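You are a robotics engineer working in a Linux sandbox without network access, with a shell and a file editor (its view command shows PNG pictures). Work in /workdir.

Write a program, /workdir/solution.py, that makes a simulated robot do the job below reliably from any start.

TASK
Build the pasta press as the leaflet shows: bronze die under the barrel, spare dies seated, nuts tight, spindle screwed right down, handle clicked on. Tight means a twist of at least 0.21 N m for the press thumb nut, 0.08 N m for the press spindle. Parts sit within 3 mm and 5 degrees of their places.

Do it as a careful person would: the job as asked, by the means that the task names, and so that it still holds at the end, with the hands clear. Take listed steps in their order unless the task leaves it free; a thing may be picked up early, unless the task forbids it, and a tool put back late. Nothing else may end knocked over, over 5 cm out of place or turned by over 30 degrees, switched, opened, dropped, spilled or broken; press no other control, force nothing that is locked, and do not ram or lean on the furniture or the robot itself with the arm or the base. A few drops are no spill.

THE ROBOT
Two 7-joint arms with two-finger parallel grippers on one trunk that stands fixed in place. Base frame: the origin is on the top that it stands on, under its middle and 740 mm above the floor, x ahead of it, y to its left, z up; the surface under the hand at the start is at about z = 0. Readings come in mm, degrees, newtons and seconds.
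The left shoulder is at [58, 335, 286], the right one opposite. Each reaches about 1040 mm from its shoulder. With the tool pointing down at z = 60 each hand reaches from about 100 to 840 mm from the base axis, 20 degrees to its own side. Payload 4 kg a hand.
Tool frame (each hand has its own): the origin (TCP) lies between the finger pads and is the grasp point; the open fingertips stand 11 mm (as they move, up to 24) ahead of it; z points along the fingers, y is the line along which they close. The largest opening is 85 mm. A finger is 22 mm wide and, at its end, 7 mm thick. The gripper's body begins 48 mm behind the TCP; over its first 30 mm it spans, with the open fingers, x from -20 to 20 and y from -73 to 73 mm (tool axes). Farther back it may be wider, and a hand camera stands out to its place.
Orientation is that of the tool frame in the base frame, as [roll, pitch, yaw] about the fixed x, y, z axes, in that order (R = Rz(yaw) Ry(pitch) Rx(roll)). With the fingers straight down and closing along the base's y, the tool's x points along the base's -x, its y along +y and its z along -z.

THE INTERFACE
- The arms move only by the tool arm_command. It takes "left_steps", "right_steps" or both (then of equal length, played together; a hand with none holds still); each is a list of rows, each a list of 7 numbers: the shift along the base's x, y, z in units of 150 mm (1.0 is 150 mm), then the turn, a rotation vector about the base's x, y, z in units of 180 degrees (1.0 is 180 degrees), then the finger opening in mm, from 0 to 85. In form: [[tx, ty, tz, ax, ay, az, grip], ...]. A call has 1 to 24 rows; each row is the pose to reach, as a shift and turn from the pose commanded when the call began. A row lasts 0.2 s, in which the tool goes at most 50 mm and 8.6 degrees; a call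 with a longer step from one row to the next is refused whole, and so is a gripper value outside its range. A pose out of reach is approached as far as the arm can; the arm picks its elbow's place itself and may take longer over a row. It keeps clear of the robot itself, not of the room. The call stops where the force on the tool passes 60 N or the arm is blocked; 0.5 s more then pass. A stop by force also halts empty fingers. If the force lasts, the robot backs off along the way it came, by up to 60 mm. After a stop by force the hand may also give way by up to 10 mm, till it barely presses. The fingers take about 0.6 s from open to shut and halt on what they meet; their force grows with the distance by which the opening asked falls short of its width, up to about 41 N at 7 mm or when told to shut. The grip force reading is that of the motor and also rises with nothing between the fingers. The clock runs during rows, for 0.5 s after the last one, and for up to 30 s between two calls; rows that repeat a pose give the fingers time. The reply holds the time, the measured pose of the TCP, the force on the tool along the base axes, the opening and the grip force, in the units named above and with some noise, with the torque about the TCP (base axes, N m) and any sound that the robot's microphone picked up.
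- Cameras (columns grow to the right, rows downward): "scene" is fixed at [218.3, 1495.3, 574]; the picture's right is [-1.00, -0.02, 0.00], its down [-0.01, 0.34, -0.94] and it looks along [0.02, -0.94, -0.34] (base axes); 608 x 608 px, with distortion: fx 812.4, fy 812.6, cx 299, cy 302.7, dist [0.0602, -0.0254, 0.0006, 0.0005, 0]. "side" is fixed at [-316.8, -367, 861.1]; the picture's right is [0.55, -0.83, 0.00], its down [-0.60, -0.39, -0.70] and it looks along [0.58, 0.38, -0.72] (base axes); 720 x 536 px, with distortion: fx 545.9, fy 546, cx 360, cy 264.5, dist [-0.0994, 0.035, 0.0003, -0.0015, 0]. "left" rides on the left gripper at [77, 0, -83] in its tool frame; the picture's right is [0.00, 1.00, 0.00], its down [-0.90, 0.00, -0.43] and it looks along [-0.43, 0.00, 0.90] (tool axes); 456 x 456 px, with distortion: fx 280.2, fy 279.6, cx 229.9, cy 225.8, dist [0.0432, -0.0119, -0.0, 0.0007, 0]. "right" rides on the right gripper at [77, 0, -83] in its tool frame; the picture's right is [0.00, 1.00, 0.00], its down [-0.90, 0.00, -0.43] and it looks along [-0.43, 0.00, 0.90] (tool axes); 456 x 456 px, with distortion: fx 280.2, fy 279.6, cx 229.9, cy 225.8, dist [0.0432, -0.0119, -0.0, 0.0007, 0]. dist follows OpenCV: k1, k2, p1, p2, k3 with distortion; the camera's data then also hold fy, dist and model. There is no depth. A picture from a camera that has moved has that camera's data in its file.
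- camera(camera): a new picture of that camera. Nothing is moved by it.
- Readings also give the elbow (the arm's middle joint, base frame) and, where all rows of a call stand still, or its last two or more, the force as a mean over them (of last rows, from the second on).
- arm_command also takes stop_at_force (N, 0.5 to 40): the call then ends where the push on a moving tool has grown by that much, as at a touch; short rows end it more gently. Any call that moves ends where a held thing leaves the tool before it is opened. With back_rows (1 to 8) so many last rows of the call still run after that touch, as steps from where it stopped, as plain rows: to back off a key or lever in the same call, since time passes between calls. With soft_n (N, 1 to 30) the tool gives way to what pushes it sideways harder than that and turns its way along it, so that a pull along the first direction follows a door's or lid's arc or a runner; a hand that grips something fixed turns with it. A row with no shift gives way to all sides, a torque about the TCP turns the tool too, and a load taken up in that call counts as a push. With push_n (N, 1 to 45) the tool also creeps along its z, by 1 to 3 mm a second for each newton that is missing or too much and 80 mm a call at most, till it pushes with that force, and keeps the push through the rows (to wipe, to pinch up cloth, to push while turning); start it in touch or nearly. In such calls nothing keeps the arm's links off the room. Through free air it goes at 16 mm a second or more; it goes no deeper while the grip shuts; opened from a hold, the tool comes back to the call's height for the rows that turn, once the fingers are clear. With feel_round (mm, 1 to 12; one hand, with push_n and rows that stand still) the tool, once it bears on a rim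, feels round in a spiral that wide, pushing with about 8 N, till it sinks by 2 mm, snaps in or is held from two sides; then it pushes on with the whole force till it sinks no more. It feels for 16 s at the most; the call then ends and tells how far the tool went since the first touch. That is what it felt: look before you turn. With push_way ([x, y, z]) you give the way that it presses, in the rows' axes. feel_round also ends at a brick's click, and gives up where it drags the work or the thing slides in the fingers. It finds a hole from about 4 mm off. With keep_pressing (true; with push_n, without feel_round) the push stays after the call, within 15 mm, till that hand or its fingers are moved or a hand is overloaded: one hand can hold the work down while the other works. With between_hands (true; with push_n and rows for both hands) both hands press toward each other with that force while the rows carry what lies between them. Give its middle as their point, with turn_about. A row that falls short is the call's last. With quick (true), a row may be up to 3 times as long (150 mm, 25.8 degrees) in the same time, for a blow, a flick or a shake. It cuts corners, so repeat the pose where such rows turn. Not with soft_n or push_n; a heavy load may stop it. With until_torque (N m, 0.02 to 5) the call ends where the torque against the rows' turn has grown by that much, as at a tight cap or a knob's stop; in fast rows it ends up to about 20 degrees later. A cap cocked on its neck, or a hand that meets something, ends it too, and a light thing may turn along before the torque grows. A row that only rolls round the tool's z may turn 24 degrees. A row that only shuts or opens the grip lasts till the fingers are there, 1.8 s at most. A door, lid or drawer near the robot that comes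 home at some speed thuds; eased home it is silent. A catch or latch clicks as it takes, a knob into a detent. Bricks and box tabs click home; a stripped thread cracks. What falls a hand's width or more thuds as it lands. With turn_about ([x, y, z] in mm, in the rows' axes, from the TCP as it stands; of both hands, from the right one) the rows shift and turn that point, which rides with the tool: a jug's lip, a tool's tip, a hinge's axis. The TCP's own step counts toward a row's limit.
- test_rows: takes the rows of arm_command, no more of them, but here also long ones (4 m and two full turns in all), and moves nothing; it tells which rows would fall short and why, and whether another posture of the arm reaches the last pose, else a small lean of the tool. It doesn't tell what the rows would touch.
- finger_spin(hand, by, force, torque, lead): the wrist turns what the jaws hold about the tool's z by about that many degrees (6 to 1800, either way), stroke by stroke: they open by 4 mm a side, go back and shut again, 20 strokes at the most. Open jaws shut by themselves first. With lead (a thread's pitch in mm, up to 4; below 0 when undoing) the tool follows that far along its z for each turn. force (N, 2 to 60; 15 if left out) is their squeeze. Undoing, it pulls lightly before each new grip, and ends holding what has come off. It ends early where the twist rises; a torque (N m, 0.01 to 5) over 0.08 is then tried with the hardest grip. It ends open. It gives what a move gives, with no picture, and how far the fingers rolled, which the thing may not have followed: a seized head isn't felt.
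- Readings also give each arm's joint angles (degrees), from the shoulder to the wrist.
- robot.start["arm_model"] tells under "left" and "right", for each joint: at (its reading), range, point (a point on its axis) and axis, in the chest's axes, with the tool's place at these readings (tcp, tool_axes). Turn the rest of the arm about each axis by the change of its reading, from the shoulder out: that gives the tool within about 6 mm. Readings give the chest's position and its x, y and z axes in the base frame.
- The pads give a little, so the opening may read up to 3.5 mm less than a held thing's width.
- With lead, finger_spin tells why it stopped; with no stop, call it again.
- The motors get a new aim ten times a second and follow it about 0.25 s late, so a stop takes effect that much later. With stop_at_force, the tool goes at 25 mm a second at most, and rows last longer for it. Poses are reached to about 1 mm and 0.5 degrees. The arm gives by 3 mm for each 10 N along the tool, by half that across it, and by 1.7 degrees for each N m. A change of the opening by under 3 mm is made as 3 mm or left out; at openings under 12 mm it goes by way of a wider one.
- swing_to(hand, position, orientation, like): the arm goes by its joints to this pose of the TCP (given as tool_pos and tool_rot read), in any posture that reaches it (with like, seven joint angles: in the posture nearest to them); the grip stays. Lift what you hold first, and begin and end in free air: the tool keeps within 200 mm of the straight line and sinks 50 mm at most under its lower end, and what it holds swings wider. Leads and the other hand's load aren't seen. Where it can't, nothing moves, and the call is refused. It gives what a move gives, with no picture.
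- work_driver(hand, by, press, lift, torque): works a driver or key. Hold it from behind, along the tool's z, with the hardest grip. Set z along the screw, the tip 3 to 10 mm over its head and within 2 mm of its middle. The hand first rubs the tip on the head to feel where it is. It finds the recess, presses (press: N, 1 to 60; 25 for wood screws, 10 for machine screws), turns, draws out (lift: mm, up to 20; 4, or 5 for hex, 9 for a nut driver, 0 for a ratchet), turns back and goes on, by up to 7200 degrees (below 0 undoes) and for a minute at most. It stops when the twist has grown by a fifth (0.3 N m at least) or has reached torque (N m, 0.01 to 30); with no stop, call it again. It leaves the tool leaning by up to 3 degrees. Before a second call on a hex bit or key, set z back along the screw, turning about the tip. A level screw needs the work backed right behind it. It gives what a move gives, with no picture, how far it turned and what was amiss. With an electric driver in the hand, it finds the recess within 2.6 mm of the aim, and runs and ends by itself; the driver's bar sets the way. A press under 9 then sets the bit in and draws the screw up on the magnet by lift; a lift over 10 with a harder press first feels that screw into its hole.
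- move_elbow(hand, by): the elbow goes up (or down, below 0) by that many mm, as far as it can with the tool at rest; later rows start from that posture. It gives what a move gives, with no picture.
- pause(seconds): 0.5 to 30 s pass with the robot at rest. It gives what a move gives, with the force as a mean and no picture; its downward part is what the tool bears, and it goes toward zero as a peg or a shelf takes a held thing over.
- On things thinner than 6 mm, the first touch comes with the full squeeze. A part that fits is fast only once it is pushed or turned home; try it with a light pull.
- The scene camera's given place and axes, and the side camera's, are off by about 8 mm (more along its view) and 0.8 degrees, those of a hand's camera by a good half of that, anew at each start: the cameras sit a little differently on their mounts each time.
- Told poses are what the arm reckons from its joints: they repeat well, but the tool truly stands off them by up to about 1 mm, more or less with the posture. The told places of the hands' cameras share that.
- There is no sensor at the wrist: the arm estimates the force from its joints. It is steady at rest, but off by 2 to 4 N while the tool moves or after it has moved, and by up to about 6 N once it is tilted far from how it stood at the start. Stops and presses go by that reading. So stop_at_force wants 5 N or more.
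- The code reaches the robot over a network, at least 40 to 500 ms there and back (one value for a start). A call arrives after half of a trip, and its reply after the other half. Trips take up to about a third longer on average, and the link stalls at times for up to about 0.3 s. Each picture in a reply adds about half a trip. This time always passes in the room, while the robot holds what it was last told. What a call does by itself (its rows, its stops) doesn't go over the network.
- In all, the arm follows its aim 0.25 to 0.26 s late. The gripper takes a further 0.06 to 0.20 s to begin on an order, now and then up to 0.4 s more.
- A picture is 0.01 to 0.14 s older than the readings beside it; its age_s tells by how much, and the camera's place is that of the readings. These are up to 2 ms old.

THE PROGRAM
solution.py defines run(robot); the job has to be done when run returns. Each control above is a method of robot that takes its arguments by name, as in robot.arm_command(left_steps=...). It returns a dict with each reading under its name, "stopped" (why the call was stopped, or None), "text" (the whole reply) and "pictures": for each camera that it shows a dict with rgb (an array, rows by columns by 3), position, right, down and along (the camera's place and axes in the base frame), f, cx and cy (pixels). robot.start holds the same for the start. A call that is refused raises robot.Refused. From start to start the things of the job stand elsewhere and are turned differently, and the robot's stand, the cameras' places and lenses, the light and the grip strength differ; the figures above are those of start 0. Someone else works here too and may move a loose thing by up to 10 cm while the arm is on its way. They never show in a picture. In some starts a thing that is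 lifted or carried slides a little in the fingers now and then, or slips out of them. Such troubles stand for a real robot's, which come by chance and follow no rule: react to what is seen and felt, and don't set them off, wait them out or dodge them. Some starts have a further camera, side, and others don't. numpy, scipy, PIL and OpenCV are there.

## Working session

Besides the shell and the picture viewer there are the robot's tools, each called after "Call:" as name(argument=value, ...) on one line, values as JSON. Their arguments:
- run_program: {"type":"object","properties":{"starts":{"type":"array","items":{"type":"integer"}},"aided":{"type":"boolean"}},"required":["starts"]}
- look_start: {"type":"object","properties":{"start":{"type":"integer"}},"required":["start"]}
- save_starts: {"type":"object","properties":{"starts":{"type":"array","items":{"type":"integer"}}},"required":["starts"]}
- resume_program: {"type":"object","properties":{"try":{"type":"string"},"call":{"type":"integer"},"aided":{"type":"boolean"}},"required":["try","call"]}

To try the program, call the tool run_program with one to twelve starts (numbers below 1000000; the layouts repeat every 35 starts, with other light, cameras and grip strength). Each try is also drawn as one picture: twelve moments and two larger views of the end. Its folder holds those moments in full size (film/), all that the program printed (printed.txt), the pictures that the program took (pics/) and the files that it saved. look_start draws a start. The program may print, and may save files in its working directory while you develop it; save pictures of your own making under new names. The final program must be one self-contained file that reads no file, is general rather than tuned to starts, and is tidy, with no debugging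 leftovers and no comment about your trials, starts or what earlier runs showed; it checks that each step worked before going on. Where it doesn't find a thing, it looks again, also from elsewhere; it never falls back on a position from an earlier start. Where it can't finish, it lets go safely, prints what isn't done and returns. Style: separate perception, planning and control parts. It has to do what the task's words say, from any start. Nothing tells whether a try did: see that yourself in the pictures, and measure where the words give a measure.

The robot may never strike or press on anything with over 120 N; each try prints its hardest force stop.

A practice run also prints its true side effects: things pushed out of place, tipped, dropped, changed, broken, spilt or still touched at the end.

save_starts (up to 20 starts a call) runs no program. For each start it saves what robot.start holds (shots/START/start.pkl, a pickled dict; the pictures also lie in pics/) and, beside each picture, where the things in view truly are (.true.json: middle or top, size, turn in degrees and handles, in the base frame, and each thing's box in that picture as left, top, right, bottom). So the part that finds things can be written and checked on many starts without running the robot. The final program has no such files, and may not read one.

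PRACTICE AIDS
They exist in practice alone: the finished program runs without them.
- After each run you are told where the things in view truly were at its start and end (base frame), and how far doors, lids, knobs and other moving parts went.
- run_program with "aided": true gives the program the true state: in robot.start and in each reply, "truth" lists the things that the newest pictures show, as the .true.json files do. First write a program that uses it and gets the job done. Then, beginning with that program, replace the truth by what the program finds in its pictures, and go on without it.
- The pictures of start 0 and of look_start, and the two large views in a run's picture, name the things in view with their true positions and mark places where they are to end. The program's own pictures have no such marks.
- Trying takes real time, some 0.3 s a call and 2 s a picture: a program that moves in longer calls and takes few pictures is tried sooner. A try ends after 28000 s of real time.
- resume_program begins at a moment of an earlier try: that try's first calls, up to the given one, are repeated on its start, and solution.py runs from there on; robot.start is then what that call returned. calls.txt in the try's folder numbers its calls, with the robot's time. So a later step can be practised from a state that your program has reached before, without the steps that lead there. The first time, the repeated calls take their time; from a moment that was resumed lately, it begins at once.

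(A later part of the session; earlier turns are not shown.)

Call:
run_program(starts=[15,16,17,18,19,20,21,22], aided=true)

```text
start 15: the program ran to its end; ended at 2925 s after 1297 calls; force stops 0; side effects: none; picture: runs/026_start15/film.png
truly, at the start (base frame, mm): pasta press base middle [211.0, 138.0, 110.0], turned -99.0 degrees; catch dish middle [460.0, 313.0, 12.0], turned -14.0 degrees; white die middle [120.0, -29.0, 8.0], turned 108.0 degrees; red die middle [81.0, -244.0, 8.0], turned 175.0 degrees; short press column middle [134.0, -86.0, 31.0], turned 74.0 degrees; long press column middle [435.0, -132.0, 60.0], turned -90.0 degrees; short press column middle [586.0, -219.0, 31.0], turned -155.0 degrees; long press column middle [435.0, -187.0, 60.0], turned -90.0 degrees; die plate middle [149.0, 492.0, 6.0], turned 148.0 degrees; bronze die middle [260.0, -98.0, 8.0], turned 53.0 degrees; press barrel middle [415.0, 501.0, 32.0], turned -173.0 degrees; press piston middle [370.0, 150.0, 38.0], turned 84.0 degrees; press bridge middle [429.0, 598.0, 11.0], turned 0.0 degrees; press thumb nut middle [248.0, -25.0, 8.0], turned 159.0 degrees; press thumb nut middle [358.0, -139.0, 8.0], turned -53.0 degrees; press spindle middle [349.0, -217.0, 12.0], turned -18.0 degrees
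truly, at the end (base frame, mm): pasta press base middle [211.0, 138.0, 110.0], turned -98.0 degrees; catch dish middle [236.0, 134.0, 28.0], turned 82.0 degrees; white die middle [179.0, 191.0, 24.0], turned 118.0 degrees; red die middle [163.0, 97.0, 24.0], turned -160.0 degrees; short press column middle [226.0, 63.0, 47.0], turned 45.0 degrees; long press column middle [226.0, 63.0, 140.0], turned -143.0 degrees; short press column middle [246.0, 206.0, 47.0], turned -60.0 degrees; long press column middle [246.0, 205.0, 140.0], turned -131.0 degrees; die plate middle [235.0, 135.0, 84.0], turned -98.0 degrees; bronze die middle [236.0, 135.0, 92.0], turned -2.0 degrees; press barrel middle [235.0, 135.0, 122.0], turned 103.0 degrees; press piston middle [236.0, 134.0, 137.0], turned 62.0 degrees; press bridge middle [236.0, 134.0, 201.0], turned 82.0 degrees; press thumb nut middle [226.0, 63.0, 209.0], turned 102.0 degrees; press thumb nut middle [246.0, 206.0, 209.0], turned 23.0 degrees; press spindle middle [236.0, 134.0, 223.0], turned -159.0 degrees
The pasta press is built.

start 16: the program ran to its end; ended at 3496 s after 1778 calls; force stops 0; side effects: press column1 was dropped, not set down; press die was dropped, not set down; press column0 was dropped, not set down; press plate was dropped, not set down; picture: runs/026_start16/film.png
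truly, at the start (base frame, mm): pasta press base middle [282.0, 88.0, 110.0], turned -90.0 degrees; catch dish middle [131.0, 102.0, 12.0], turned 71.0 degrees; white die middle [191.0, -96.0, 8.0], turned -101.0 degrees; red die middle [189.0, -248.0, 8.0], turned -141.0 degrees; short press column middle [265.0, -268.0, 31.0], turned -177.0 degrees; long press column middle [374.0, -182.0, 60.0], turned -89.0 degrees; short press column middle [429.0, -229.0, 31.0], turned 78.0 degrees; long press column middle [375.0, -237.0, 60.0], turned -89.0 degrees; die plate middle [211.0, 313.0, 6.0], turned -5.0 degrees; bronze die middle [280.0, -208.0, 8.0], turned -64.0 degrees; press barrel middle [244.0, 601.0, 32.0], turned -56.0 degrees; press piston middle [467.0, -80.0, 38.0], turned -21.0 degrees; press bridge middle [207.0, 492.0, 11.0], turned 17.0 degrees; press thumb nut middle [263.0, -80.0, 8.0], turned -60.0 degrees; press thumb nut middle [214.0, -172.0, 8.0], turned -125.0 degrees; press spindle middle [466.0, -192.0, 12.0], turned 103.0 degrees
truly, at the end (base frame, mm): 
Not done: nut, spindle, handle

start 17: the program ran to its end; ended at 1791 s after 699 calls; force stops 0; side effects: none; picture: runs/026_start17/film.png
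truly, at the start (base frame, mm): pasta press base middle [342.0, 60.0, 110.0], turned -90.0 degrees; catch dish middle [450.0, 337.0, 12.0], turned 152.0 degrees; white die middle [212.0, -56.0, 8.0], turned 83.0 degrees; red die middle [221.0, -230.0, 8.0], turned 163.0 degrees; short press column middle [352.0, -304.0, 31.0], turned 60.0 degrees; long press column middle [447.0, -243.0, 60.0], turned -93.0 degrees; short press column middle [376.0, -88.0, 31.0], turned 161.0 degrees; long press column middle [444.0, -298.0, 60.0], turned -93.0 degrees; die plate middle [135.0, 108.0, 6.0], turned 84.0 degrees; bronze die middle [68.0, -79.0, 8.0], turned -119.0 degrees; press barrel middle [168.0, 286.0, 32.0], turned -97.0 degrees; press piston middle [198.0, -314.0, 38.0], turned 116.0 degrees; press bridge middle [290.0, 288.0, 11.0], turned -72.0 degrees; press thumb nut middle [250.0, -113.0, 8.0], turned 143.0 degrees; press thumb nut middle [308.0, -174.0, 8.0], turned 44.0 degrees; press spindle middle [372.0, -205.0, 12.0], turned -168.0 degrees
truly, at the end (base frame, mm): pasta press base middle [342.0, 60.0, 110.0], turned -90.0 degrees; catch dish middle [367.0, 60.0, 28.0], turned 90.0 degrees; white die middle [301.0, 107.0, 24.0], turned -142.0 degrees; red die middle [301.0, 13.0, 24.0], turned -101.0 degrees; short press column middle [331.0, -26.0, 26.0], turned 169.0 degrees; long press column middle [447.0, -243.0, 60.0], turned -93.0 degrees; short press column middle [367.0, 133.0, 47.0], turned -10.0 degrees; long press column middle [444.0, -298.0, 60.0], turned -93.0 degrees; die plate middle [116.0, 31.0, 6.0], turned 85.0 degrees; bronze die middle [68.0, -79.0, 8.0], turned -119.0 degrees; press barrel middle [168.0, 286.0, 32.0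], turned -97.0 degrees; press piston middle [198.0, -314.0, 38.0], turned 116.0 degrees; press bridge middle [290.0, 288.0, 11.0], turned -72.0 degrees; press thumb nut middle [250.0, -113.0, 8.0], turned 143.0 degrees; press thumb nut middle [308.0, -174.0, 8.0], turned 44.0 degrees; press spindle middle [372.0, -205.0, 12.0], turned -168.0 degrees
Not done: short column, die plate, bronze die, barrel, piston, long column, long column, bridge, nut, nut, spindle, handle

start 18: the program ran to its end; ended at 7017 s after 2542 calls; force stops 0; side effects: none; picture: runs/026_start18/film.png
truly, at the start (base frame, mm): pasta press base middle [259.0, 150.0, 110.0], turned 19.0 degrees; catch dish middle [491.0, 507.0, 12.0], turned -122.0 degrees; white die middle [158.0, -78.0, 8.0], turned -84.0 degrees; red die middle [146.0, -146.0, 8.0], turned -25.0 degrees; short press column middle [411.0, 133.0, 31.0], turned 111.0 degrees; long press column middle [439.0, -128.0, 60.0], turned -89.0 degrees; short press column middle [575.0, -123.0, 31.0], turned 51.0 degrees; long press column middle [440.0, -183.0, 60.0], turned -89.0 degrees; die plate middle [196.0, 416.0, 6.0], turned -75.0 degrees; bronze die middle [317.0, -172.0, 8.0], turned 49.0 degrees; press barrel middle [440.0, 377.0, 32.0], turned 90.0 degrees; press piston middle [520.0, -9.0, 38.0], turned -57.0 degrees; press bridge middle [335.0, 392.0, 11.0], turned 63.0 degrees; press thumb nut middle [255.0, -1.0, 8.0], turned 15.0 degrees; press thumb nut middle [187.0, 3.0, 8.0], turned -19.0 degrees; press spindle middle [373.0, -292.0, 12.0], turned 160.0 degrees
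truly, at the end (base frame, mm): pasta press base middle [259.0, 151.0, 110.0], turned 19.0 degrees; catch dish middle [250.0, 175.0, 28.0], turned -162.0 degrees; white die middle [226.0, 96.0, 24.0], turned -79.0 degrees; red die middle [316.0, 127.0, 24.0], turned -123.0 degrees; short press column middle [183.0, 151.0, 47.0], turned 129.0 degrees; long press column middle [319.0, 198.0, 140.0], turned -84.0 degrees; short press column middle [319.0, 198.0, 47.0], turned -146.0 degrees; long press column middle [183.0, 150.0, 140.0], turned -11.0 degrees; die plate middle [251.0, 175.0, 84.0], turned 19.0 degrees; bronze die middle [252.0, 176.0, 92.0], turned 98.0 degrees; press barrel middle [252.0, 176.0, 122.0], turned 124.0 degrees; press piston middle [252.0, 176.0, 137.0], turned -53.0 degrees; press bridge middle [251.0, 175.0, 201.0], turned -161.0 degrees; press thumb nut middle [319.0, 198.0, 209.0], turned -146.0 degrees; press thumb nut middle [182.0, 151.0, 209.0], turned -63.0 degrees; press spindle middle [242.0, 111.0, 37.0], turned 127.0 degrees
Not done: spindle, handle

start 19: the program ran to its end; ended at 2036 s after 616 calls; force stops 0; side effects: none; picture: runs/026_start19/film.png
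truly, at the start (base frame, mm): pasta press base middle [332.0, 138.0, 110.0], turned -90.0 degrees; catch dish middle [498.0, 486.0, 12.0], turned -38.0 degrees; white die middle [173.0, 165.0, 8.0], turned 18.0 degrees; red die middle [112.0, -67.0, 8.0], turned 81.0 degrees; short press column middle [514.0, -118.0, 31.0], turned -62.0 degrees; long press column middle [435.0, -132.0, 60.0], turned -90.0 degrees; short press column middle [266.0, -31.0, 31.0], turned -39.0 degrees; long press column middle [435.0, -187.0, 60.0], turned -90.0 degrees; die plate middle [156.0, 459.0, 6.0], turned -24.0 degrees; bronze die middle [306.0, -163.0, 8.0], turned -178.0 degrees; press barrel middle [179.0, 261.0, 32.0], turned -177.0 degrees; press piston middle [246.0, -97.0, 38.0], turned 85.0 degrees; press bridge middle [346.0, 395.0, 11.0], turned -110.0 degrees; press thumb nut middle [353.0, -17.0, 8.0], turned 112.0 degrees; press thumb nut middle [376.0, -114.0, 8.0], turned -92.0 degrees; press spindle middle [333.0, -255.0, 12.0], turned -102.0 degrees
truly, at the end (base frame, mm): pasta press base middle [332.0, 138.0, 110.0], turned -90.0 degrees; catch dish middle [364.0, 124.0, 32.0], turned -98.0 degrees; white die middle [290.0, 186.0, 24.0], turned -156.0 degrees; red die middle [291.0, 91.0, 24.0], turned -54.0 degrees; short press column middle [514.0, -118.0, 31.0], turned -62.0 degrees; long press column middle [435.0, -132.0, 60.0], turned -90.0 degrees; short press column middle [266.0, -31.0, 31.0], turned -39.0 degrees; long press column middle [435.0, -187.0, 60.0], turned -90.0 degrees; die plate middle [156.0, 459.0, 6.0], turned -24.0 degrees; bronze die middle [306.0, -163.0, 8.0], turned -178.0 degrees; press barrel middle [179.0, 261.0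, 32.0], turned -177.0 degrees; press piston middle [246.0, -97.0, 38.0], turned 85.0 degrees; press bridge middle [346.0, 395.0, 11.0], turned -110.0 degrees; press thumb nut middle [353.0, -17.0, 8.0], turned 112.0 degrees; press thumb nut middle [376.0, -114.0, 8.0], turned -92.0 degrees; press spindle middle [333.0, -255.0, 12.0], turned -102.0 degrees
Not done: dish, short column, short column, die plate, bronze die, barrel, piston, long column, long column, bridge, nut, nut, spindle, handle

start 20: the program ran to its end; ended at 4578 s after 1841 calls; force stops 0; side effects: press spindle on the floor; press bridge was dropped, not set down; press spindle was dropped, not set down; press plate was dropped, not set down; press column1 was dropped, not set down; picture: runs/026_start20/film.png
truly, at the start (base frame, mm): pasta press base middle [319.0, -38.0, 110.0], turned -67.0 degrees; catch dish middle [469.0, 81.0, 12.0], turned 87.0 degrees; white die middle [107.0, -53.0, 8.0], turned 165.0 degrees; red die middle [304.0, -518.0, 8.0], turned -47.0 degrees; short press column middle [445.0, -502.0, 31.0], turned -33.0 degrees; long press column middle [422.0, -319.0, 60.0], turned -89.0 degrees; short press column middle [176.0, -95.0, 31.0], turned -126.0 degrees; long press column middle [422.0, -374.0, 60.0], turned -89.0 degrees; die plate middle [121.0, 160.0, 6.0], turned -159.0 degrees; bronze die middle [220.0, -243.0, 8.0], turned 86.0 degrees; press barrel middle [433.0, 242.0, 32.0], turned 14.0 degrees; press piston middle [166.0, -379.0, 38.0], turned 136.0 degrees; press bridge middle [287.0, 188.0, 11.0], turned 83.0 degrees; press thumb nut middle [277.0, -280.0, 8.0], turned 162.0 degrees; press thumb nut middle [288.0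, -363.0, 8.0], turned 14.0 degrees; press spindle middle [525.0, -344.0, 12.0], turned 13.0 degrees
truly, at the end (base frame, mm): pasta press base middle [318.0, -38.0, 110.0], turned -67.0 degrees; catch dish middle [342.0, -29.0, 28.0], turned -67.0 degrees; white die middle [262.0, -9.0, 24.0], turned -117.0 degrees; red die middle [299.0, -99.0, 24.0], turned -37.0 degrees; short press column middle [369.0, -94.0, 47.0], turned -116.0 degrees; long press column middle [313.0, 38.0, 140.0], turned 143.0 degrees; short press column middle [314.0, 38.0, 47.0], turned -103.0 degrees; long press column middle [370.0, -95.0, 140.0], turned -22.0 degrees; die plate middle [341.0, -28.0, 84.0], turned -67.0 degrees; bronze die middle [340.0, -28.0, 92.0], turned -86.0 degrees; press barrel middle [339.0, -28.0, 122.0], turned -33.0 degrees; press piston middle [339.0, -29.0, 137.0], turned 54.0 degrees; press bridge middle [341.0, -29.0, 201.0], turned -67.0 degrees; press thumb nut middle [313.0, 38.0, 209.0], turned 61.0 degrees; press thumb nut middle [370.0, -94.0, 209.0], turned -29.0 degrees; press spindle middle [219.0, -28.0, -728.0], turned 107.0 degrees
Not done: spindle, handle

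start 21: the program ran to its end; ended at 2894 s after 1349 calls; force stops 0; side effects: none; picture: runs/026_start21/film.png
truly, at the start (base frame, mm): pasta press base middle [264.0, 54.0, 110.0], turned -89.0 degrees; catch dish middle [457.0, 149.0, 12.0], turned 102.0 degrees; white die middle [223.0, -188.0, 8.0], turned 81.0 degrees; red die middle [210.0, -254.0, 8.0], turned -175.0 degrees; short press column middle [550.0, -218.0, 31.0], turned 40.0 degrees; long press column middle [435.0, -232.0, 60.0], turned -90.0 degrees; short press column middle [372.0, -414.0, 31.0], turned 116.0 degrees; long press column middle [435.0, -287.0, 60.0], turned -90.0 degrees; die plate middle [89.0, 159.0, 6.0], turned 131.0 degrees; bronze die middle [84.0, -75.0, 8.0], turned 134.0 degrees; press barrel middle [202.0, 436.0, 32.0], turned 60.0 degrees; press piston middle [143.0, -420.0, 38.0], turned -21.0 degrees; press bridge middle [224.0, 301.0, 11.0], turned -1.0 degrees; press thumb nut middle [304.0, -84.0, 8.0], turned 32.0 degrees; press thumb nut middle [324.0, -140.0, 8.0], turned -35.0 degrees; press spindle middle [310.0, -279.0, 12.0], turned -127.0 degrees
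truly, at the end (base frame, mm): pasta press base middle [264.0, 54.0, 110.0], turned -89.0 degrees; catch dish middle [289.0, 55.0, 28.0], turned 91.0 degrees; white die middle [222.0, 100.0, 24.0], turned -23.0 degrees; red die middle [223.0, 5.0, 24.0], turned 171.0 degrees; short press column middle [290.0, -17.0, 47.0], turned 162.0 degrees; long press column middle [287.0, 126.0, 140.0], turned -5.0 degrees; short press column middle [287.0, 127.0, 47.0], turned -153.0 degrees; long press column middle [290.0, -17.0, 140.0], turned 2.0 degrees; die plate middle [288.0, 55.0, 84.0], turned -89.0 degrees; bronze die middle [289.0, 56.0, 92.0], turned 98.0 degrees; press barrel middle [288.0, 56.0, 122.0], turned -15.0 degrees; press piston middle [288.0, 56.0, 137.0], turned 170.0 degrees; press bridge middle [288.0, 54.0, 201.0], turned -89.0 degrees; press thumb nut middle [290.0, -17.0, 209.0], turned -174.0 degrees; press thumb nut middle [287.0, 127.0, 209.0], turned 84.0 degrees; press spindle middle [288.0, 54.0, 223.0], turned -45.0 degrees
The pasta press is built.

start 22: the program ran to its end; ended at 2785 s after 953 calls; force stops 0; side effects: none; picture: runs/026_start22/film.png
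truly, at the start (base frame, mm): pasta press base middle [201.0, -57.0, 110.0], turned 109.0 degrees; catch dish middle [314.0, 142.0, 12.0], turned 133.0 degrees; white die middle [211.0, -314.0, 8.0], turned 127.0 degrees; red die middle [321.0, -421.0, 8.0], turned -65.0 degrees; short press column middle [399.0, -48.0, 31.0], turned -138.0 degrees; long press column middle [407.0, -305.0, 60.0], turned -86.0 degrees; short press column middle [426.0, 50.0, 31.0], turned -95.0 degrees; long press column middle [411.0, -360.0, 60.0], turned -86.0 degrees; die plate middle [121.0, 166.0, 6.0], turned 126.0 degrees; bronze die middle [133.0, -257.0, 8.0], turned -46.0 degrees; press barrel middle [186.0, 314.0, 32.0], turned -88.0 degrees; press piston middle [586.0, -344.0, 38.0], turned -6.0 degrees; press bridge middle [540.0, 262.0, 11.0], turned -46.0 degrees; press thumb nut middle [294.0, -252.0, 8.0], turned 68.0 degrees; press thumb nut middle [328.0, -355.0, 8.0], turned 25.0 degrees; press spindle middle [485.0, -554.0, 12.0], turned -58.0 degrees
truly, at the end (base frame, mm): pasta press base middle [201.0, -57.0, 110.0], turned 109.0 degrees; catch dish middle [177.0, -66.0, 28.0], turned 111.0 degrees; white die middle [255.0, -88.0, 24.0], turned 17.0 degrees; red die middle [223.0, 3.0, 24.0], turned 26.0 degrees; short press column middle [202.0, -132.0, 47.0], turned -117.0 degrees; long press column middle [407.0, -305.0, 60.0], turned -86.0 degrees; short press column middle [153.0, 3.0, 47.0], turned 2.0 degrees; long press column middle [411.0, -360.0, 60.0], turned -86.0 degrees; die plate middle [209.0, 29.0, 32.0], turned 123.0 degrees; bronze die middle [133.0, -257.0, 8.0], turned -46.0 degrees; press barrel middle [186.0, 314.0, 32.0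], turned -88.0 degrees; press piston middle [586.0, -344.0, 38.0], turned -6.0 degrees; press bridge middle [540.0, 262.0, 11.0], turned -46.0 degrees; press thumb nut middle [294.0, -252.0, 8.0], turned 68.0 degrees; press thumb nut middle [328.0, -355.0, 8.0], turned 25.0 degrees; press spindle middle [485.0, -554.0, 12.0], turned -58.0 degrees
Not done: die plate, bronze die, barrel, piston, long column, long column, bridge, nut, nut, spindle, handle
```

```bash
cd /workdir; cat > dev/brief.sh <<'E'
#!/bin/bash
# brief.sh RUN [regex] : the troubles of a run
grep -E "^STEP|DROP|^[a-z][a-z ]*: |Stopped|anew|found|meet|draw|STOP|Traceback|Error|heard: (thud|crack|pop)|survey|not put away${2:+|$2}" runs/$1/dev.txt | sed -E 's/np.float64//g; s/array//g; s/ +/ /g' | cut -c1-${W:-200} | awk '/^STEP/{s=$0; next} {if(s!=""){print s; s=""} print}'
E
chmod +x dev/brief.sh; for s in 17 19; do echo "=== $s"; dev/brief.sh 026_start$s; done
```

```text
=== 17
survey 0.72 []
STEP white die 164.0 call 53
 DROP white die [280. 42. 155.] share 0.75 n 18
 TEXT heard: thud
white die: the white die has slipped out of the fingers
 found [('white die', ([205., 74., 8.]), 0.62, 'err[-0.7 -0.8 -0.5]')] lacks []
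 anew [(0, 0, 0.63, 0.76, 161), (0, 14, 0.22, 0.32, 41), (1, 0, 0.08, 0.17, 2), (1, 14, 0.07, 0.15, -5)] ['err[-0.8 -0.3 -0.5]']
STEP red die 355.2 call 136
 DROP red die [300. 11. 172.] share 0.85 n 31
 TEXT heard: thud
red die: the red die has slipped out of the fingers
 found [('red die', ([298., 10., 24.]), 0.0, 'err[ 0.4 -0.1 -2.5] tilt7'), ('die plate', ([116., 31., 6.]), 0.65, 'err[0. 0. 0.] yaw0.5')] lacks []
 anew [(0, 0, 0.66, 0.78, 476), (1, 0, 0.57, 0.67, 362), (1, 14, 0.13, 0.2, 18), (0, 14, 0.13, 0.19, 11)] ['err[0.3 0.2 0. ] yaw0.3']
STEP short column 572.3 call 252
 REFUSED swing_to swing_to was refused: it found no way there; nothing moved {'position': [371.2, 138.8, 322.2], 'like': [2.5, 17.3, 0.0, 96.8, -34.7, 87.7, -53.9]} [72.6, 40.4, -1.7, 49.5, 37.7, 108.
STEP short column 653.8 call 292
 DROP short column [321. -68. 231.] share 0.83 n 54
 TEXT heard: thud
short column: the short column has slipped out of the fingers
 found [('short column', ([568., -98., 10.]), 0.18, 'err[237.2 -72.5 -16. ] tilt90')] lacks []
 anew [(2, 15, 0.14, 0.25, 56), (2, 1, 0.28, 0.43, 54), (1, 10, 0.09, 0.2, 1), (0, 0, 0.09, 0.21, -3)] ['err[ 362.9 -206.1 15. ] tilt90']
short column: the short column is not where it was
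 found [] lacks ['short column']
 found [('short column', ([ 219., -557., 41.]), 0.09, 'err[-112.2 -531.3 15. ] tilt90')] lacks []
 anew [(2, 1, 0.07, 0.17, -3), (1, 10, 0.0, 0.0, -19), (1, 24, 0.0, 0.0, -19), (0, 14, 0.0, 0.0, -23)] ['err[-255.4 -581.8 -16. ] tilt90']
short column: no hand could take the short column to its place
 found [('short column', ([ 367., -227., 45.]), 0.15, 'err[ 35.9 -201.4 19. ] tilt90')] lacks []
 anew [(2, 15, 0.11, 0.22, 14), (1, 24, 0.01, 0.03, -22), (0, 0, 0.02, 0.06, -23), (0, 14, 0.02, 0.05, -23)] []
 found [('short column', ([ 367., -227., 45.]), 0.15, 'err[ 35.9 -201.4 19. ] tilt90')] lacks []
 anew [(2, 15, 0.1, 0.21, 16), (1, 24, 0.02, 0.06, -20), (0, 14, 0.02, 0.07, -21), (0, 0, 0.02, 0.07, -22)] []
 found [('short column', ([ 367., -227., 45.]), 0.15, 'err[ 35.9 -201.4 19. ] tilt90')] lacks []
 anew [(2, 15, 0.11, 0.23, 16), (1, 24, 0.02, 0.05, -16), (0, 14, 0.02, 0.05, -22), (0, 0, 0.02, 0.07, -27)] []
 found [('short column', ([578., -70., 41.]), 0.07, 'err[246.9 -43.5 15. ] tilt90')] lacks []
 anew [(2, 15, 0.21, 0.34, 39), (1, 26, 0.1, 0.26, 11), (1, 10, 0.07, 0.17, 3), (0, 14, 0.07, 0.18, -4)] ['err[218.1 -61.7 10.5]']
short column: the short column is not where it was
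 found [('short column', ([ 636., -237., 10.]), 0.27, 'err[ 304.5 -211.4 -16. ] tilt90')] lacks []
 anew [(2, 1, 0.15, 0.27, 8), (2, 15, 0.14, 0.24, 8), (0, 14, 0.01, 0.04, -24), (1, 24, 0.01, 0.03, -36)] ['err[ 451.5 -332.2 -16. ] tilt90']
short column: no hand could take the short column to its place
 found [] lacks ['short column']
 found [('short column', ([ 219., -557., 41.]), 0.1, 'err[-112.3 -531.4 15. ] tilt90')] lacks []
 anew [(2, 1, 0.07, 0.17, -1), (1, 10, 0.0, 0.0, -17), (1, 24, 0.0, 0.0, -17), (0, 14, 0.0, 0.0, -22)] []
 found [('short column', ([ 219., -557., 41.]), 0.1, 'err[-112.3 -531.4 15. ] tilt90')] lacks []
 anew [(2, 1, 0.07, 0.17, 0), (1, 24, 0.01, 0.02, -18), (1, 10, 0.0, 0.0, -22), (2, 15, 0.04, 0.1, -23)] []
 found [('short column', ([ 219., -557., 41.]), 0.1, 'err[-112.3 -531.4 15. ] tilt90')] lacks []
 anew [(2, 1, 0.07, 0.18, -2), (1, 10, 0.0, 0.0, -18), (1, 24, 0.0, 0.0, -19), (0, 14, 0.0, 0.0, -22)] ['err[-258.5 -582. -16. ] tilt90']
short column: no hand could take the short column to its place
 found [('short column', ([ 367., -228., 45.]), 0.2, 'err[ 36.4 -201.7 19. ] tilt90')] lacks []
 anew [(2, 15, 0.09, 0.2, 14), (1, 10, 0.02, 0.05, -22), (1, 24, 0.02, 0.04, -22), (0, 14, 0.02, 0.06, -25)] []
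 found [('short column', ([ 367., -228., 45.]), 0.2, 'err[ 36.4 -201.7 19. ] tilt90')] lacks []
 anew [(2, 15, 0.08, 0.18, 4), (1, 10, 0.02, 0.06, -21), (1, 24, 0.02, 0.04, -23), (0, 0, 0.02, 0.06, -24)] []
 found [('short column', ([ 367., -228., 45.]), 0.2, 'err[ 36.4 -201.7 19. ] tilt90')] lacks []
 anew [(2, 15, 0.1, 0.21, 10), (1, 24, 0.02, 0.04, -19), (0, 0, 0.02, 0.06, -26), (0, 14, 0.01, 0.04, -26)] []
 found [('short column', ([ -49., -358., 55.]), 0.13, 'err[-379.6 -332.3 29. ] tilt90')] lacks []
 anew [(2, 1, 0.15, 0.33, 42), (2, 15, 0.06, 0.13, -11), (1, 10, 0.03, 0.09, -13), (0, 0, 0.02, 0.06, -15)] ['err[-310.1 -304.2 -16. ] tilt90']
short column: no hand could take the short column to its place
 found [] lacks []
short column: no hand could take the short column to its place
 found [] lacks []
short column: no hand could take the short column to its place
 found [] lacks []
short column: no hand could take the short column to its place
Stopped: the short column could not be fitted
=== 19
survey 0.68 []
STEP white die 177.3 call 53
 DROP white die [243. 188. 146.] share 0.58 n 18
 TEXT heard: thud
white die: the white die has slipped out of the fingers
 found [('white die', ([229., 203., 8.]), 0.65, 'err[ 0.4 -0.3 -0.5]')] lacks []
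 anew [(0, 0, 0.66, 0.77, 163), (0, 14, 0.26, 0.35, 43), (1, 14, 0.06, 0.13, -15), (1, 0, 0.01, 0.02, -33)] ['err[ 0.4 -0. -0.5]']
STEP red die 373.3 call 130
 STOP 163 arm_command stopped in row 2 (left hand): it sank and bears again, or is held from two sides; the commanded pose is now the measured
STEP dish 471.7 call 169
 DROP dish [364. 143. 245.] share 0.98 n 36
 TEXT heard: thud
dish: the dish has slipped out of the fingers
 found [('dish', ([143., 440., 26.]), 0.17, 'err[-226. 296.3 -6. ] yaw65.6')] lacks []
 anew [(0, -1, 0.14, 0.24, 11), (1, 14, 0.1, 0.18, -3), (1, 0, 0.01, 0.05, -32), (0, 0, 0.01, 0.06, -43)] ['err[-191.5 306.7 -6. ] yaw65.2']
 draw left [45. 0. 0.]
dish: the dish is not where it was
 found [('dish', ([187., 448., 26.]), 0.15, 'err[-181.7 303.8 -6. ] yaw65.4')] lacks []
 anew [(1, 14, 0.05, 0.1, -17), (1, 0, 0.01, 0.03, -25), (2, 14, 0.01, 0.02, -29), (0, 0, 0.01, 0.04, -32)] []
 found [] lacks ['dish']
 found [('dish', ([363., 138., 28.]), 0.0, 'err[-6. -5.8 -4. ] yaw-0.5')] lacks []
dish: the dish is not where it was
 found [('dish', ([369., 154., 33.]), 0.19, 'err[-0.1 10.3 0.6] yaw-0.3')] lacks []
 anew [(0, 12, 0.11, 0.33, 94), (1, 11, 0.14, 0.42, 87), (2, 14, 0.06, 0.13, -2), (2, 14, 0.05, 0.11, -23)] []
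 found [('dish', ([204., 422., 26.]), 0.17, 'err[-165. 277.7 -6. ] yaw64.9')] lacks []
 anew [(2, 0, 0.04, 0.1, -10), (1, 14, 0.08, 0.15, -11), (2, 14, 0.05, 0.11, -16), (0, 14, 0.06, 0.12, -31)] ['err[-181.7 296.9 -6. ] yaw64.4']
dish: the fingers missed the dish
 found [('dish', ([191., 444., 26.]), 0.2, 'err[-177.8 299.7 -6. ] yaw64.6')] lacks []
 anew [(2, 14, 0.04, 0.12, -20), (1, 14, 0.05, 0.1, -23), (1, 0, 0.01, 0.06, -27), (2, 0, 0.01, 0.02, -38)] []
 found [('dish', ([286., 696., 42.]), 0.16, 'err[-83.3 552.1 10. ] yaw88.9')] lacks []
 anew [(1, 14, 0.03, 0.07, -27), (2, 14, 0.0, 0.01, -30), (2, 0, 0.0, 0.0, -44), (2, 14, 0.0, 0.0, -50)] []
 found [('dish', ([ 50., 696., 42.]), 0.14, 'err[-318.6 552.3 10. ] yaw88.7')] lacks []
 anew [(1, 0, 0.08, 0.18, -9), (2, 14, 0.03, 0.06, -15), (1, 14, 0.03, 0.08, -17), (2, 0, 0.02, 0.04, -31)] ['err[-372.3 640.6 -20. ] yaw89.1']
dish: the fingers missed the dish
 found [('dish', ([114., 497., 26.]), 0.23, 'err[-254.9 352.6 -6. ] yaw64.5')] lacks []
 anew [(1, 14, 0.08, 0.16, -6), (1, 0, 0.02, 0.1, -20), (0, 0, 0.02, 0.1, -29), (2, 0, 0.01, 0.03, -38)] ['err[-239. 332.8 -6. ] yaw64.9']
 draw left [45. 0. 0.]
dish: the dish is not where it was
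 found [('dish', ([186., 446., 26.]), 0.17, 'err[-182.8 301.7 -6. ] yaw64.9')] lacks []
 anew [(1, 14, 0.06, 0.11, -18), (1, 0, 0.0, 0.02, -26), (2, 14, 0.01, 0.01, -31), (0, 0, 0.01, 0.04, -31)] []
 found [] lacks ['dish']
 found [('dish', ([363., 138., 28.]), 0.0, 'err[-5.8 -6.1 -4. ] yaw-0.5')] lacks []
dish: the dish is not where it was
 found [('dish', ([369., 152., 33.]), 0.21, 'err[0.1 7.6 1.3] yaw-0.4')] lacks []
 anew [(1, 15, 0.14, 0.41, 82), (0, 12, 0.1, 0.3, 72), (2, 14, 0.09, 0.17, -6), (2, 14, 0.06, 0.12, -25)] ['err[ 1.7 10.9 -1.7] yaw-0.5']
 draw right [-34. -29. 0.]
dish: no hand could take the dish to its place
 found [('short column', ([267., -32., 32.]), 0.54, 'err[ 1.3 -0.9 0.6]'), ('dish', ([199., 420., 26.]), 0.26, 'err[-164.6 295.8 -6. ] yaw73.8')] lacks []
 anew [(1, 1, 0.45, 0.74, 70), (2, 15, 0.11, 0.26, 7), (0, 0, 0.09, 0.23, 4), (0, 14, 0.07, 0.15, -5)] ['err[ 0.6 -1.3 0.7]']
 anew [(1, 14, 0.08, 0.15, -6), (2, 14, 0.05, 0.11, -13), (2, 0, 0.06, 0.13, -18), (0, 14, 0.06, 0.12, -26)] ['err[-176.5 316.9 -6. ] yaw73.0']
dish: the fingers missed the dish
 found [('dish', ([191., 444., 26.]), 0.2, 'err[-172.8 319.6 -6. ] yaw73.9')] lacks []
 anew [(2, 14, 0.05, 0.12, -19), (1, 14, 0.05, 0.09, -22), (1, 0, 0.01, 0.05, -29), (0, 0, 0.01, 0.06, -40)] []
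 found [('dish', ([285., 696., 42.]), 0.16, 'err[-78.6 572.3 10. ] yaw-82.1')] lacks []
 anew [(1, 14, 0.03, 0.07, -25), (2, 14, 0.0, 0.01, -30), (2, 0, 0.0, 0.0, -44), (0, 14, 0.02, 0.05, -48)] []
 found [('dish', ([ 50., 696., 42.]), 0.14, 'err[-314.2 572.3 10. ] yaw-82.1')] lacks []
 anew [(1, 0, 0.09, 0.22, -9), (2, 14, 0.03, 0.06, -17), (1, 14, 0.04, 0.1, -18), (2, 0, 0.03, 0.05, -28)] ['err[-367.2 654.2 -20. ] yaw-82.0']
dish: the dish is not where it was
Stopped: the dish could not be fitted
```

```bash
cd /workdir && for s in 22; do echo "=== $s"; dev/brief.sh 026_start$s; done
```

```text
=== 22
survey 0.69 []
STEP white die 186.3 call 55
 STOP 83 arm_command stopped in row 2 (left hand): it sank and bears again, or is held from two sides; the commanded pose is now the measured
STEP red die 259.8 call 89
 STOP 118 arm_command stopped in row 2 (right hand): it sank and bears again, or is held from two sides; the commanded pose is now the measure
STEP short column 453.7 call 187
 DROP short column [325. 4. 123.] share 0.38 n 34
 TEXT heard: thud
short column: the short column has slipped out of the fingers
 found [('short column', ([390., 81., 10.]), 0.43, 'err[-0.2 -0.5 0. ] tilt90')] lacks []
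 anew [(2, 1, 0.44, 0.57, 123), (2, 15, 0.2, 0.29, 29), (1, 10, 0.07, 0.18, 1), (1, 24, 0.05, 0.13, -5)] ['err[-0.1 0. 0. ] tilt90']
 REFUSED swing_to swing_to was refused: it found no way there; nothing moved {'position': [410.6, 106.3, 97.7], 'like': [8.4, 44.6, 0.0, 98.3, -36.6, 66.1, 146.0]} [-59.9, -10.1, 0.6, 111.3, 0.0, 78.8
STEP die plate 640.1 call 263
die plate: the fingers missed the die plate
 found [('die plate', ([193., 189., 6.]), 0.57, 'err[-0.6 0.1 0. ] yaw0.5')] lacks []
 anew [(0, 0, 0.62, 0.75, 455), (1, 0, 0.51, 0.61, 326), (1, 14, 0.12, 0.18, 14), (0, 14, 0.12, 0.18, -13)] ['err[-0.6 0. 0. ] yaw0.5']
 DROP die plate [214. 2. 239.] share 0.79 n 55
 TEXT heard: thud
die plate: the die plate has slipped out of the fingers
 found [('die plate', ([209., 28., 32.]), 0.21, 'err[-0.4 -0.6 -0.3] yaw-0.4 tilt17')] lacks []
 anew [(1, 0, 0.06, 0.17, 6), (0, 0, 0.06, 0.17, 3), (0, 14, 0.07, 0.18, -17), (1, 14, 0.07, 0.16, -22)] []
 found [('die plate', ([209., 28., 32.]), 0.21, 'err[-0.4 -0.6 -0.3] yaw-0.4 tilt17')] lacks []
 anew [(1, 0, 0.06, 0.18, 3), (0, 0, 0.06, 0.18, -2), (0, 14, 0.07, 0.18, -16), (1, 14, 0.07, 0.16, -20)] []
 found [('die plate', ([209., 28., 32.]), 0.21, 'err[-0.4 -0.6 -0.3] yaw-0.4 tilt17')] lacks []
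 anew [(1, 0, 0.06, 0.17, 1), (0, 0, 0.06, 0.17, -7), (0, 14, 0.07, 0.18, -15), (1, 14, 0.07, 0.17, -22)] []
 found [] lacks ['die plate']
 found [] lacks ['die plate']
die plate: no hand could take the die plate to its place
 found [] lacks ['die plate']
 found [] lacks ['die plate']
 found [] lacks ['die plate']
die plate: no hand could take the die plate to its place
 found [] lacks ['die plate']
 found [] lacks ['die plate']
 found [] lacks ['die plate']
die plate: no hand could take the die plate to its place
 found [] lacks ['die plate']
 found [] lacks ['die plate']
 found [('die plate', ([543., 285., 55.]), 0.09, 'err[333.8 255.8 22.9] yaw10.5 tilt17')] lacks []
 anew [(1, 14, 0.02, 0.08, -63), (2, 0, 0.01, 0.09, -83), (2, 0, 0.01, 0.08, -93), (0, 14, 0.02, 0.07, -112)] []
 found [('die plate', ([543., 285., 55.]), 0.09, 'err[333.8 255.8 22.9] yaw10.5 tilt17')] lacks []
 anew [(1, 14, 0.02, 0.08, -75), (2, 0, 0.01, 0.08, -77), (2, 0, 0.01, 0.06, -88), (0, 14, 0.02, 0.07, -117)] []
 found [('die plate', ([543., 285., 55.]), 0.09, 'err[333.8 255.8 22.9] yaw10.5 tilt17')] lacks []
 anew [(2, 0, 0.01, 0.08, -94), (2, 0, 0.01, 0.08, -98), (1, 14, 0.02, 0.08, -99), (0, 14, 0.02, 0.07, -117)] []
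die plate: no hand could take the die plate to its place
 found [] lacks ['die plate']
 found [] lacks ['die plate']
 found [] lacks ['die plate']
die plate: no hand could take the die plate to its place
 found [] lacks ['die plate']
 found [] lacks ['die plate']
 found [('die plate', ([542., 283., 49.]), 0.09, 'err[333.5 254.4 16.9] yaw10.4 tilt17')] lacks []
 anew [(2, 0, 0.01, 0.08, -84), (2, 0, 0.01, 0.07, -93), (1, 14, 0.03, 0.1, -93), (0, 14, 0.02, 0.09, -113)] []
 found [('die plate', ([542., 283., 49.]), 0.09, 'err[333.5 254.4 16.9] yaw10.4 tilt17')] lacks []
 anew [(2, 0, 0.01, 0.08, -77), (1, 14, 0.02, 0.09, -93), (2, 0, 0.01, 0.07, -95), (0, 14, 0.02, 0.07, -112)] []
 found [('die plate', ([542., 283., 49.]), 0.09, 'err[333.5 254.4 16.9] yaw10.4 tilt17')] lacks []
 anew [(2, 0, 0.01, 0.08, -80), (2, 0, 0.01, 0.07, -93), (1, 14, 0.02, 0.08, -97), (0, 14, 0.02, 0.08, -109)] []
die plate: no hand could take the die plate to its place
 found [] lacks ['die plate']
 found [] lacks ['die plate']
 found [] lacks ['die plate']
die plate: no hand could take the die plate to its place
 found [] lacks ['die plate']
 found [] lacks ['die plate']
 found [] lacks ['die plate']
die plate: no hand could take the die plate to its place
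Stopped: the die plate could not be fitted
```

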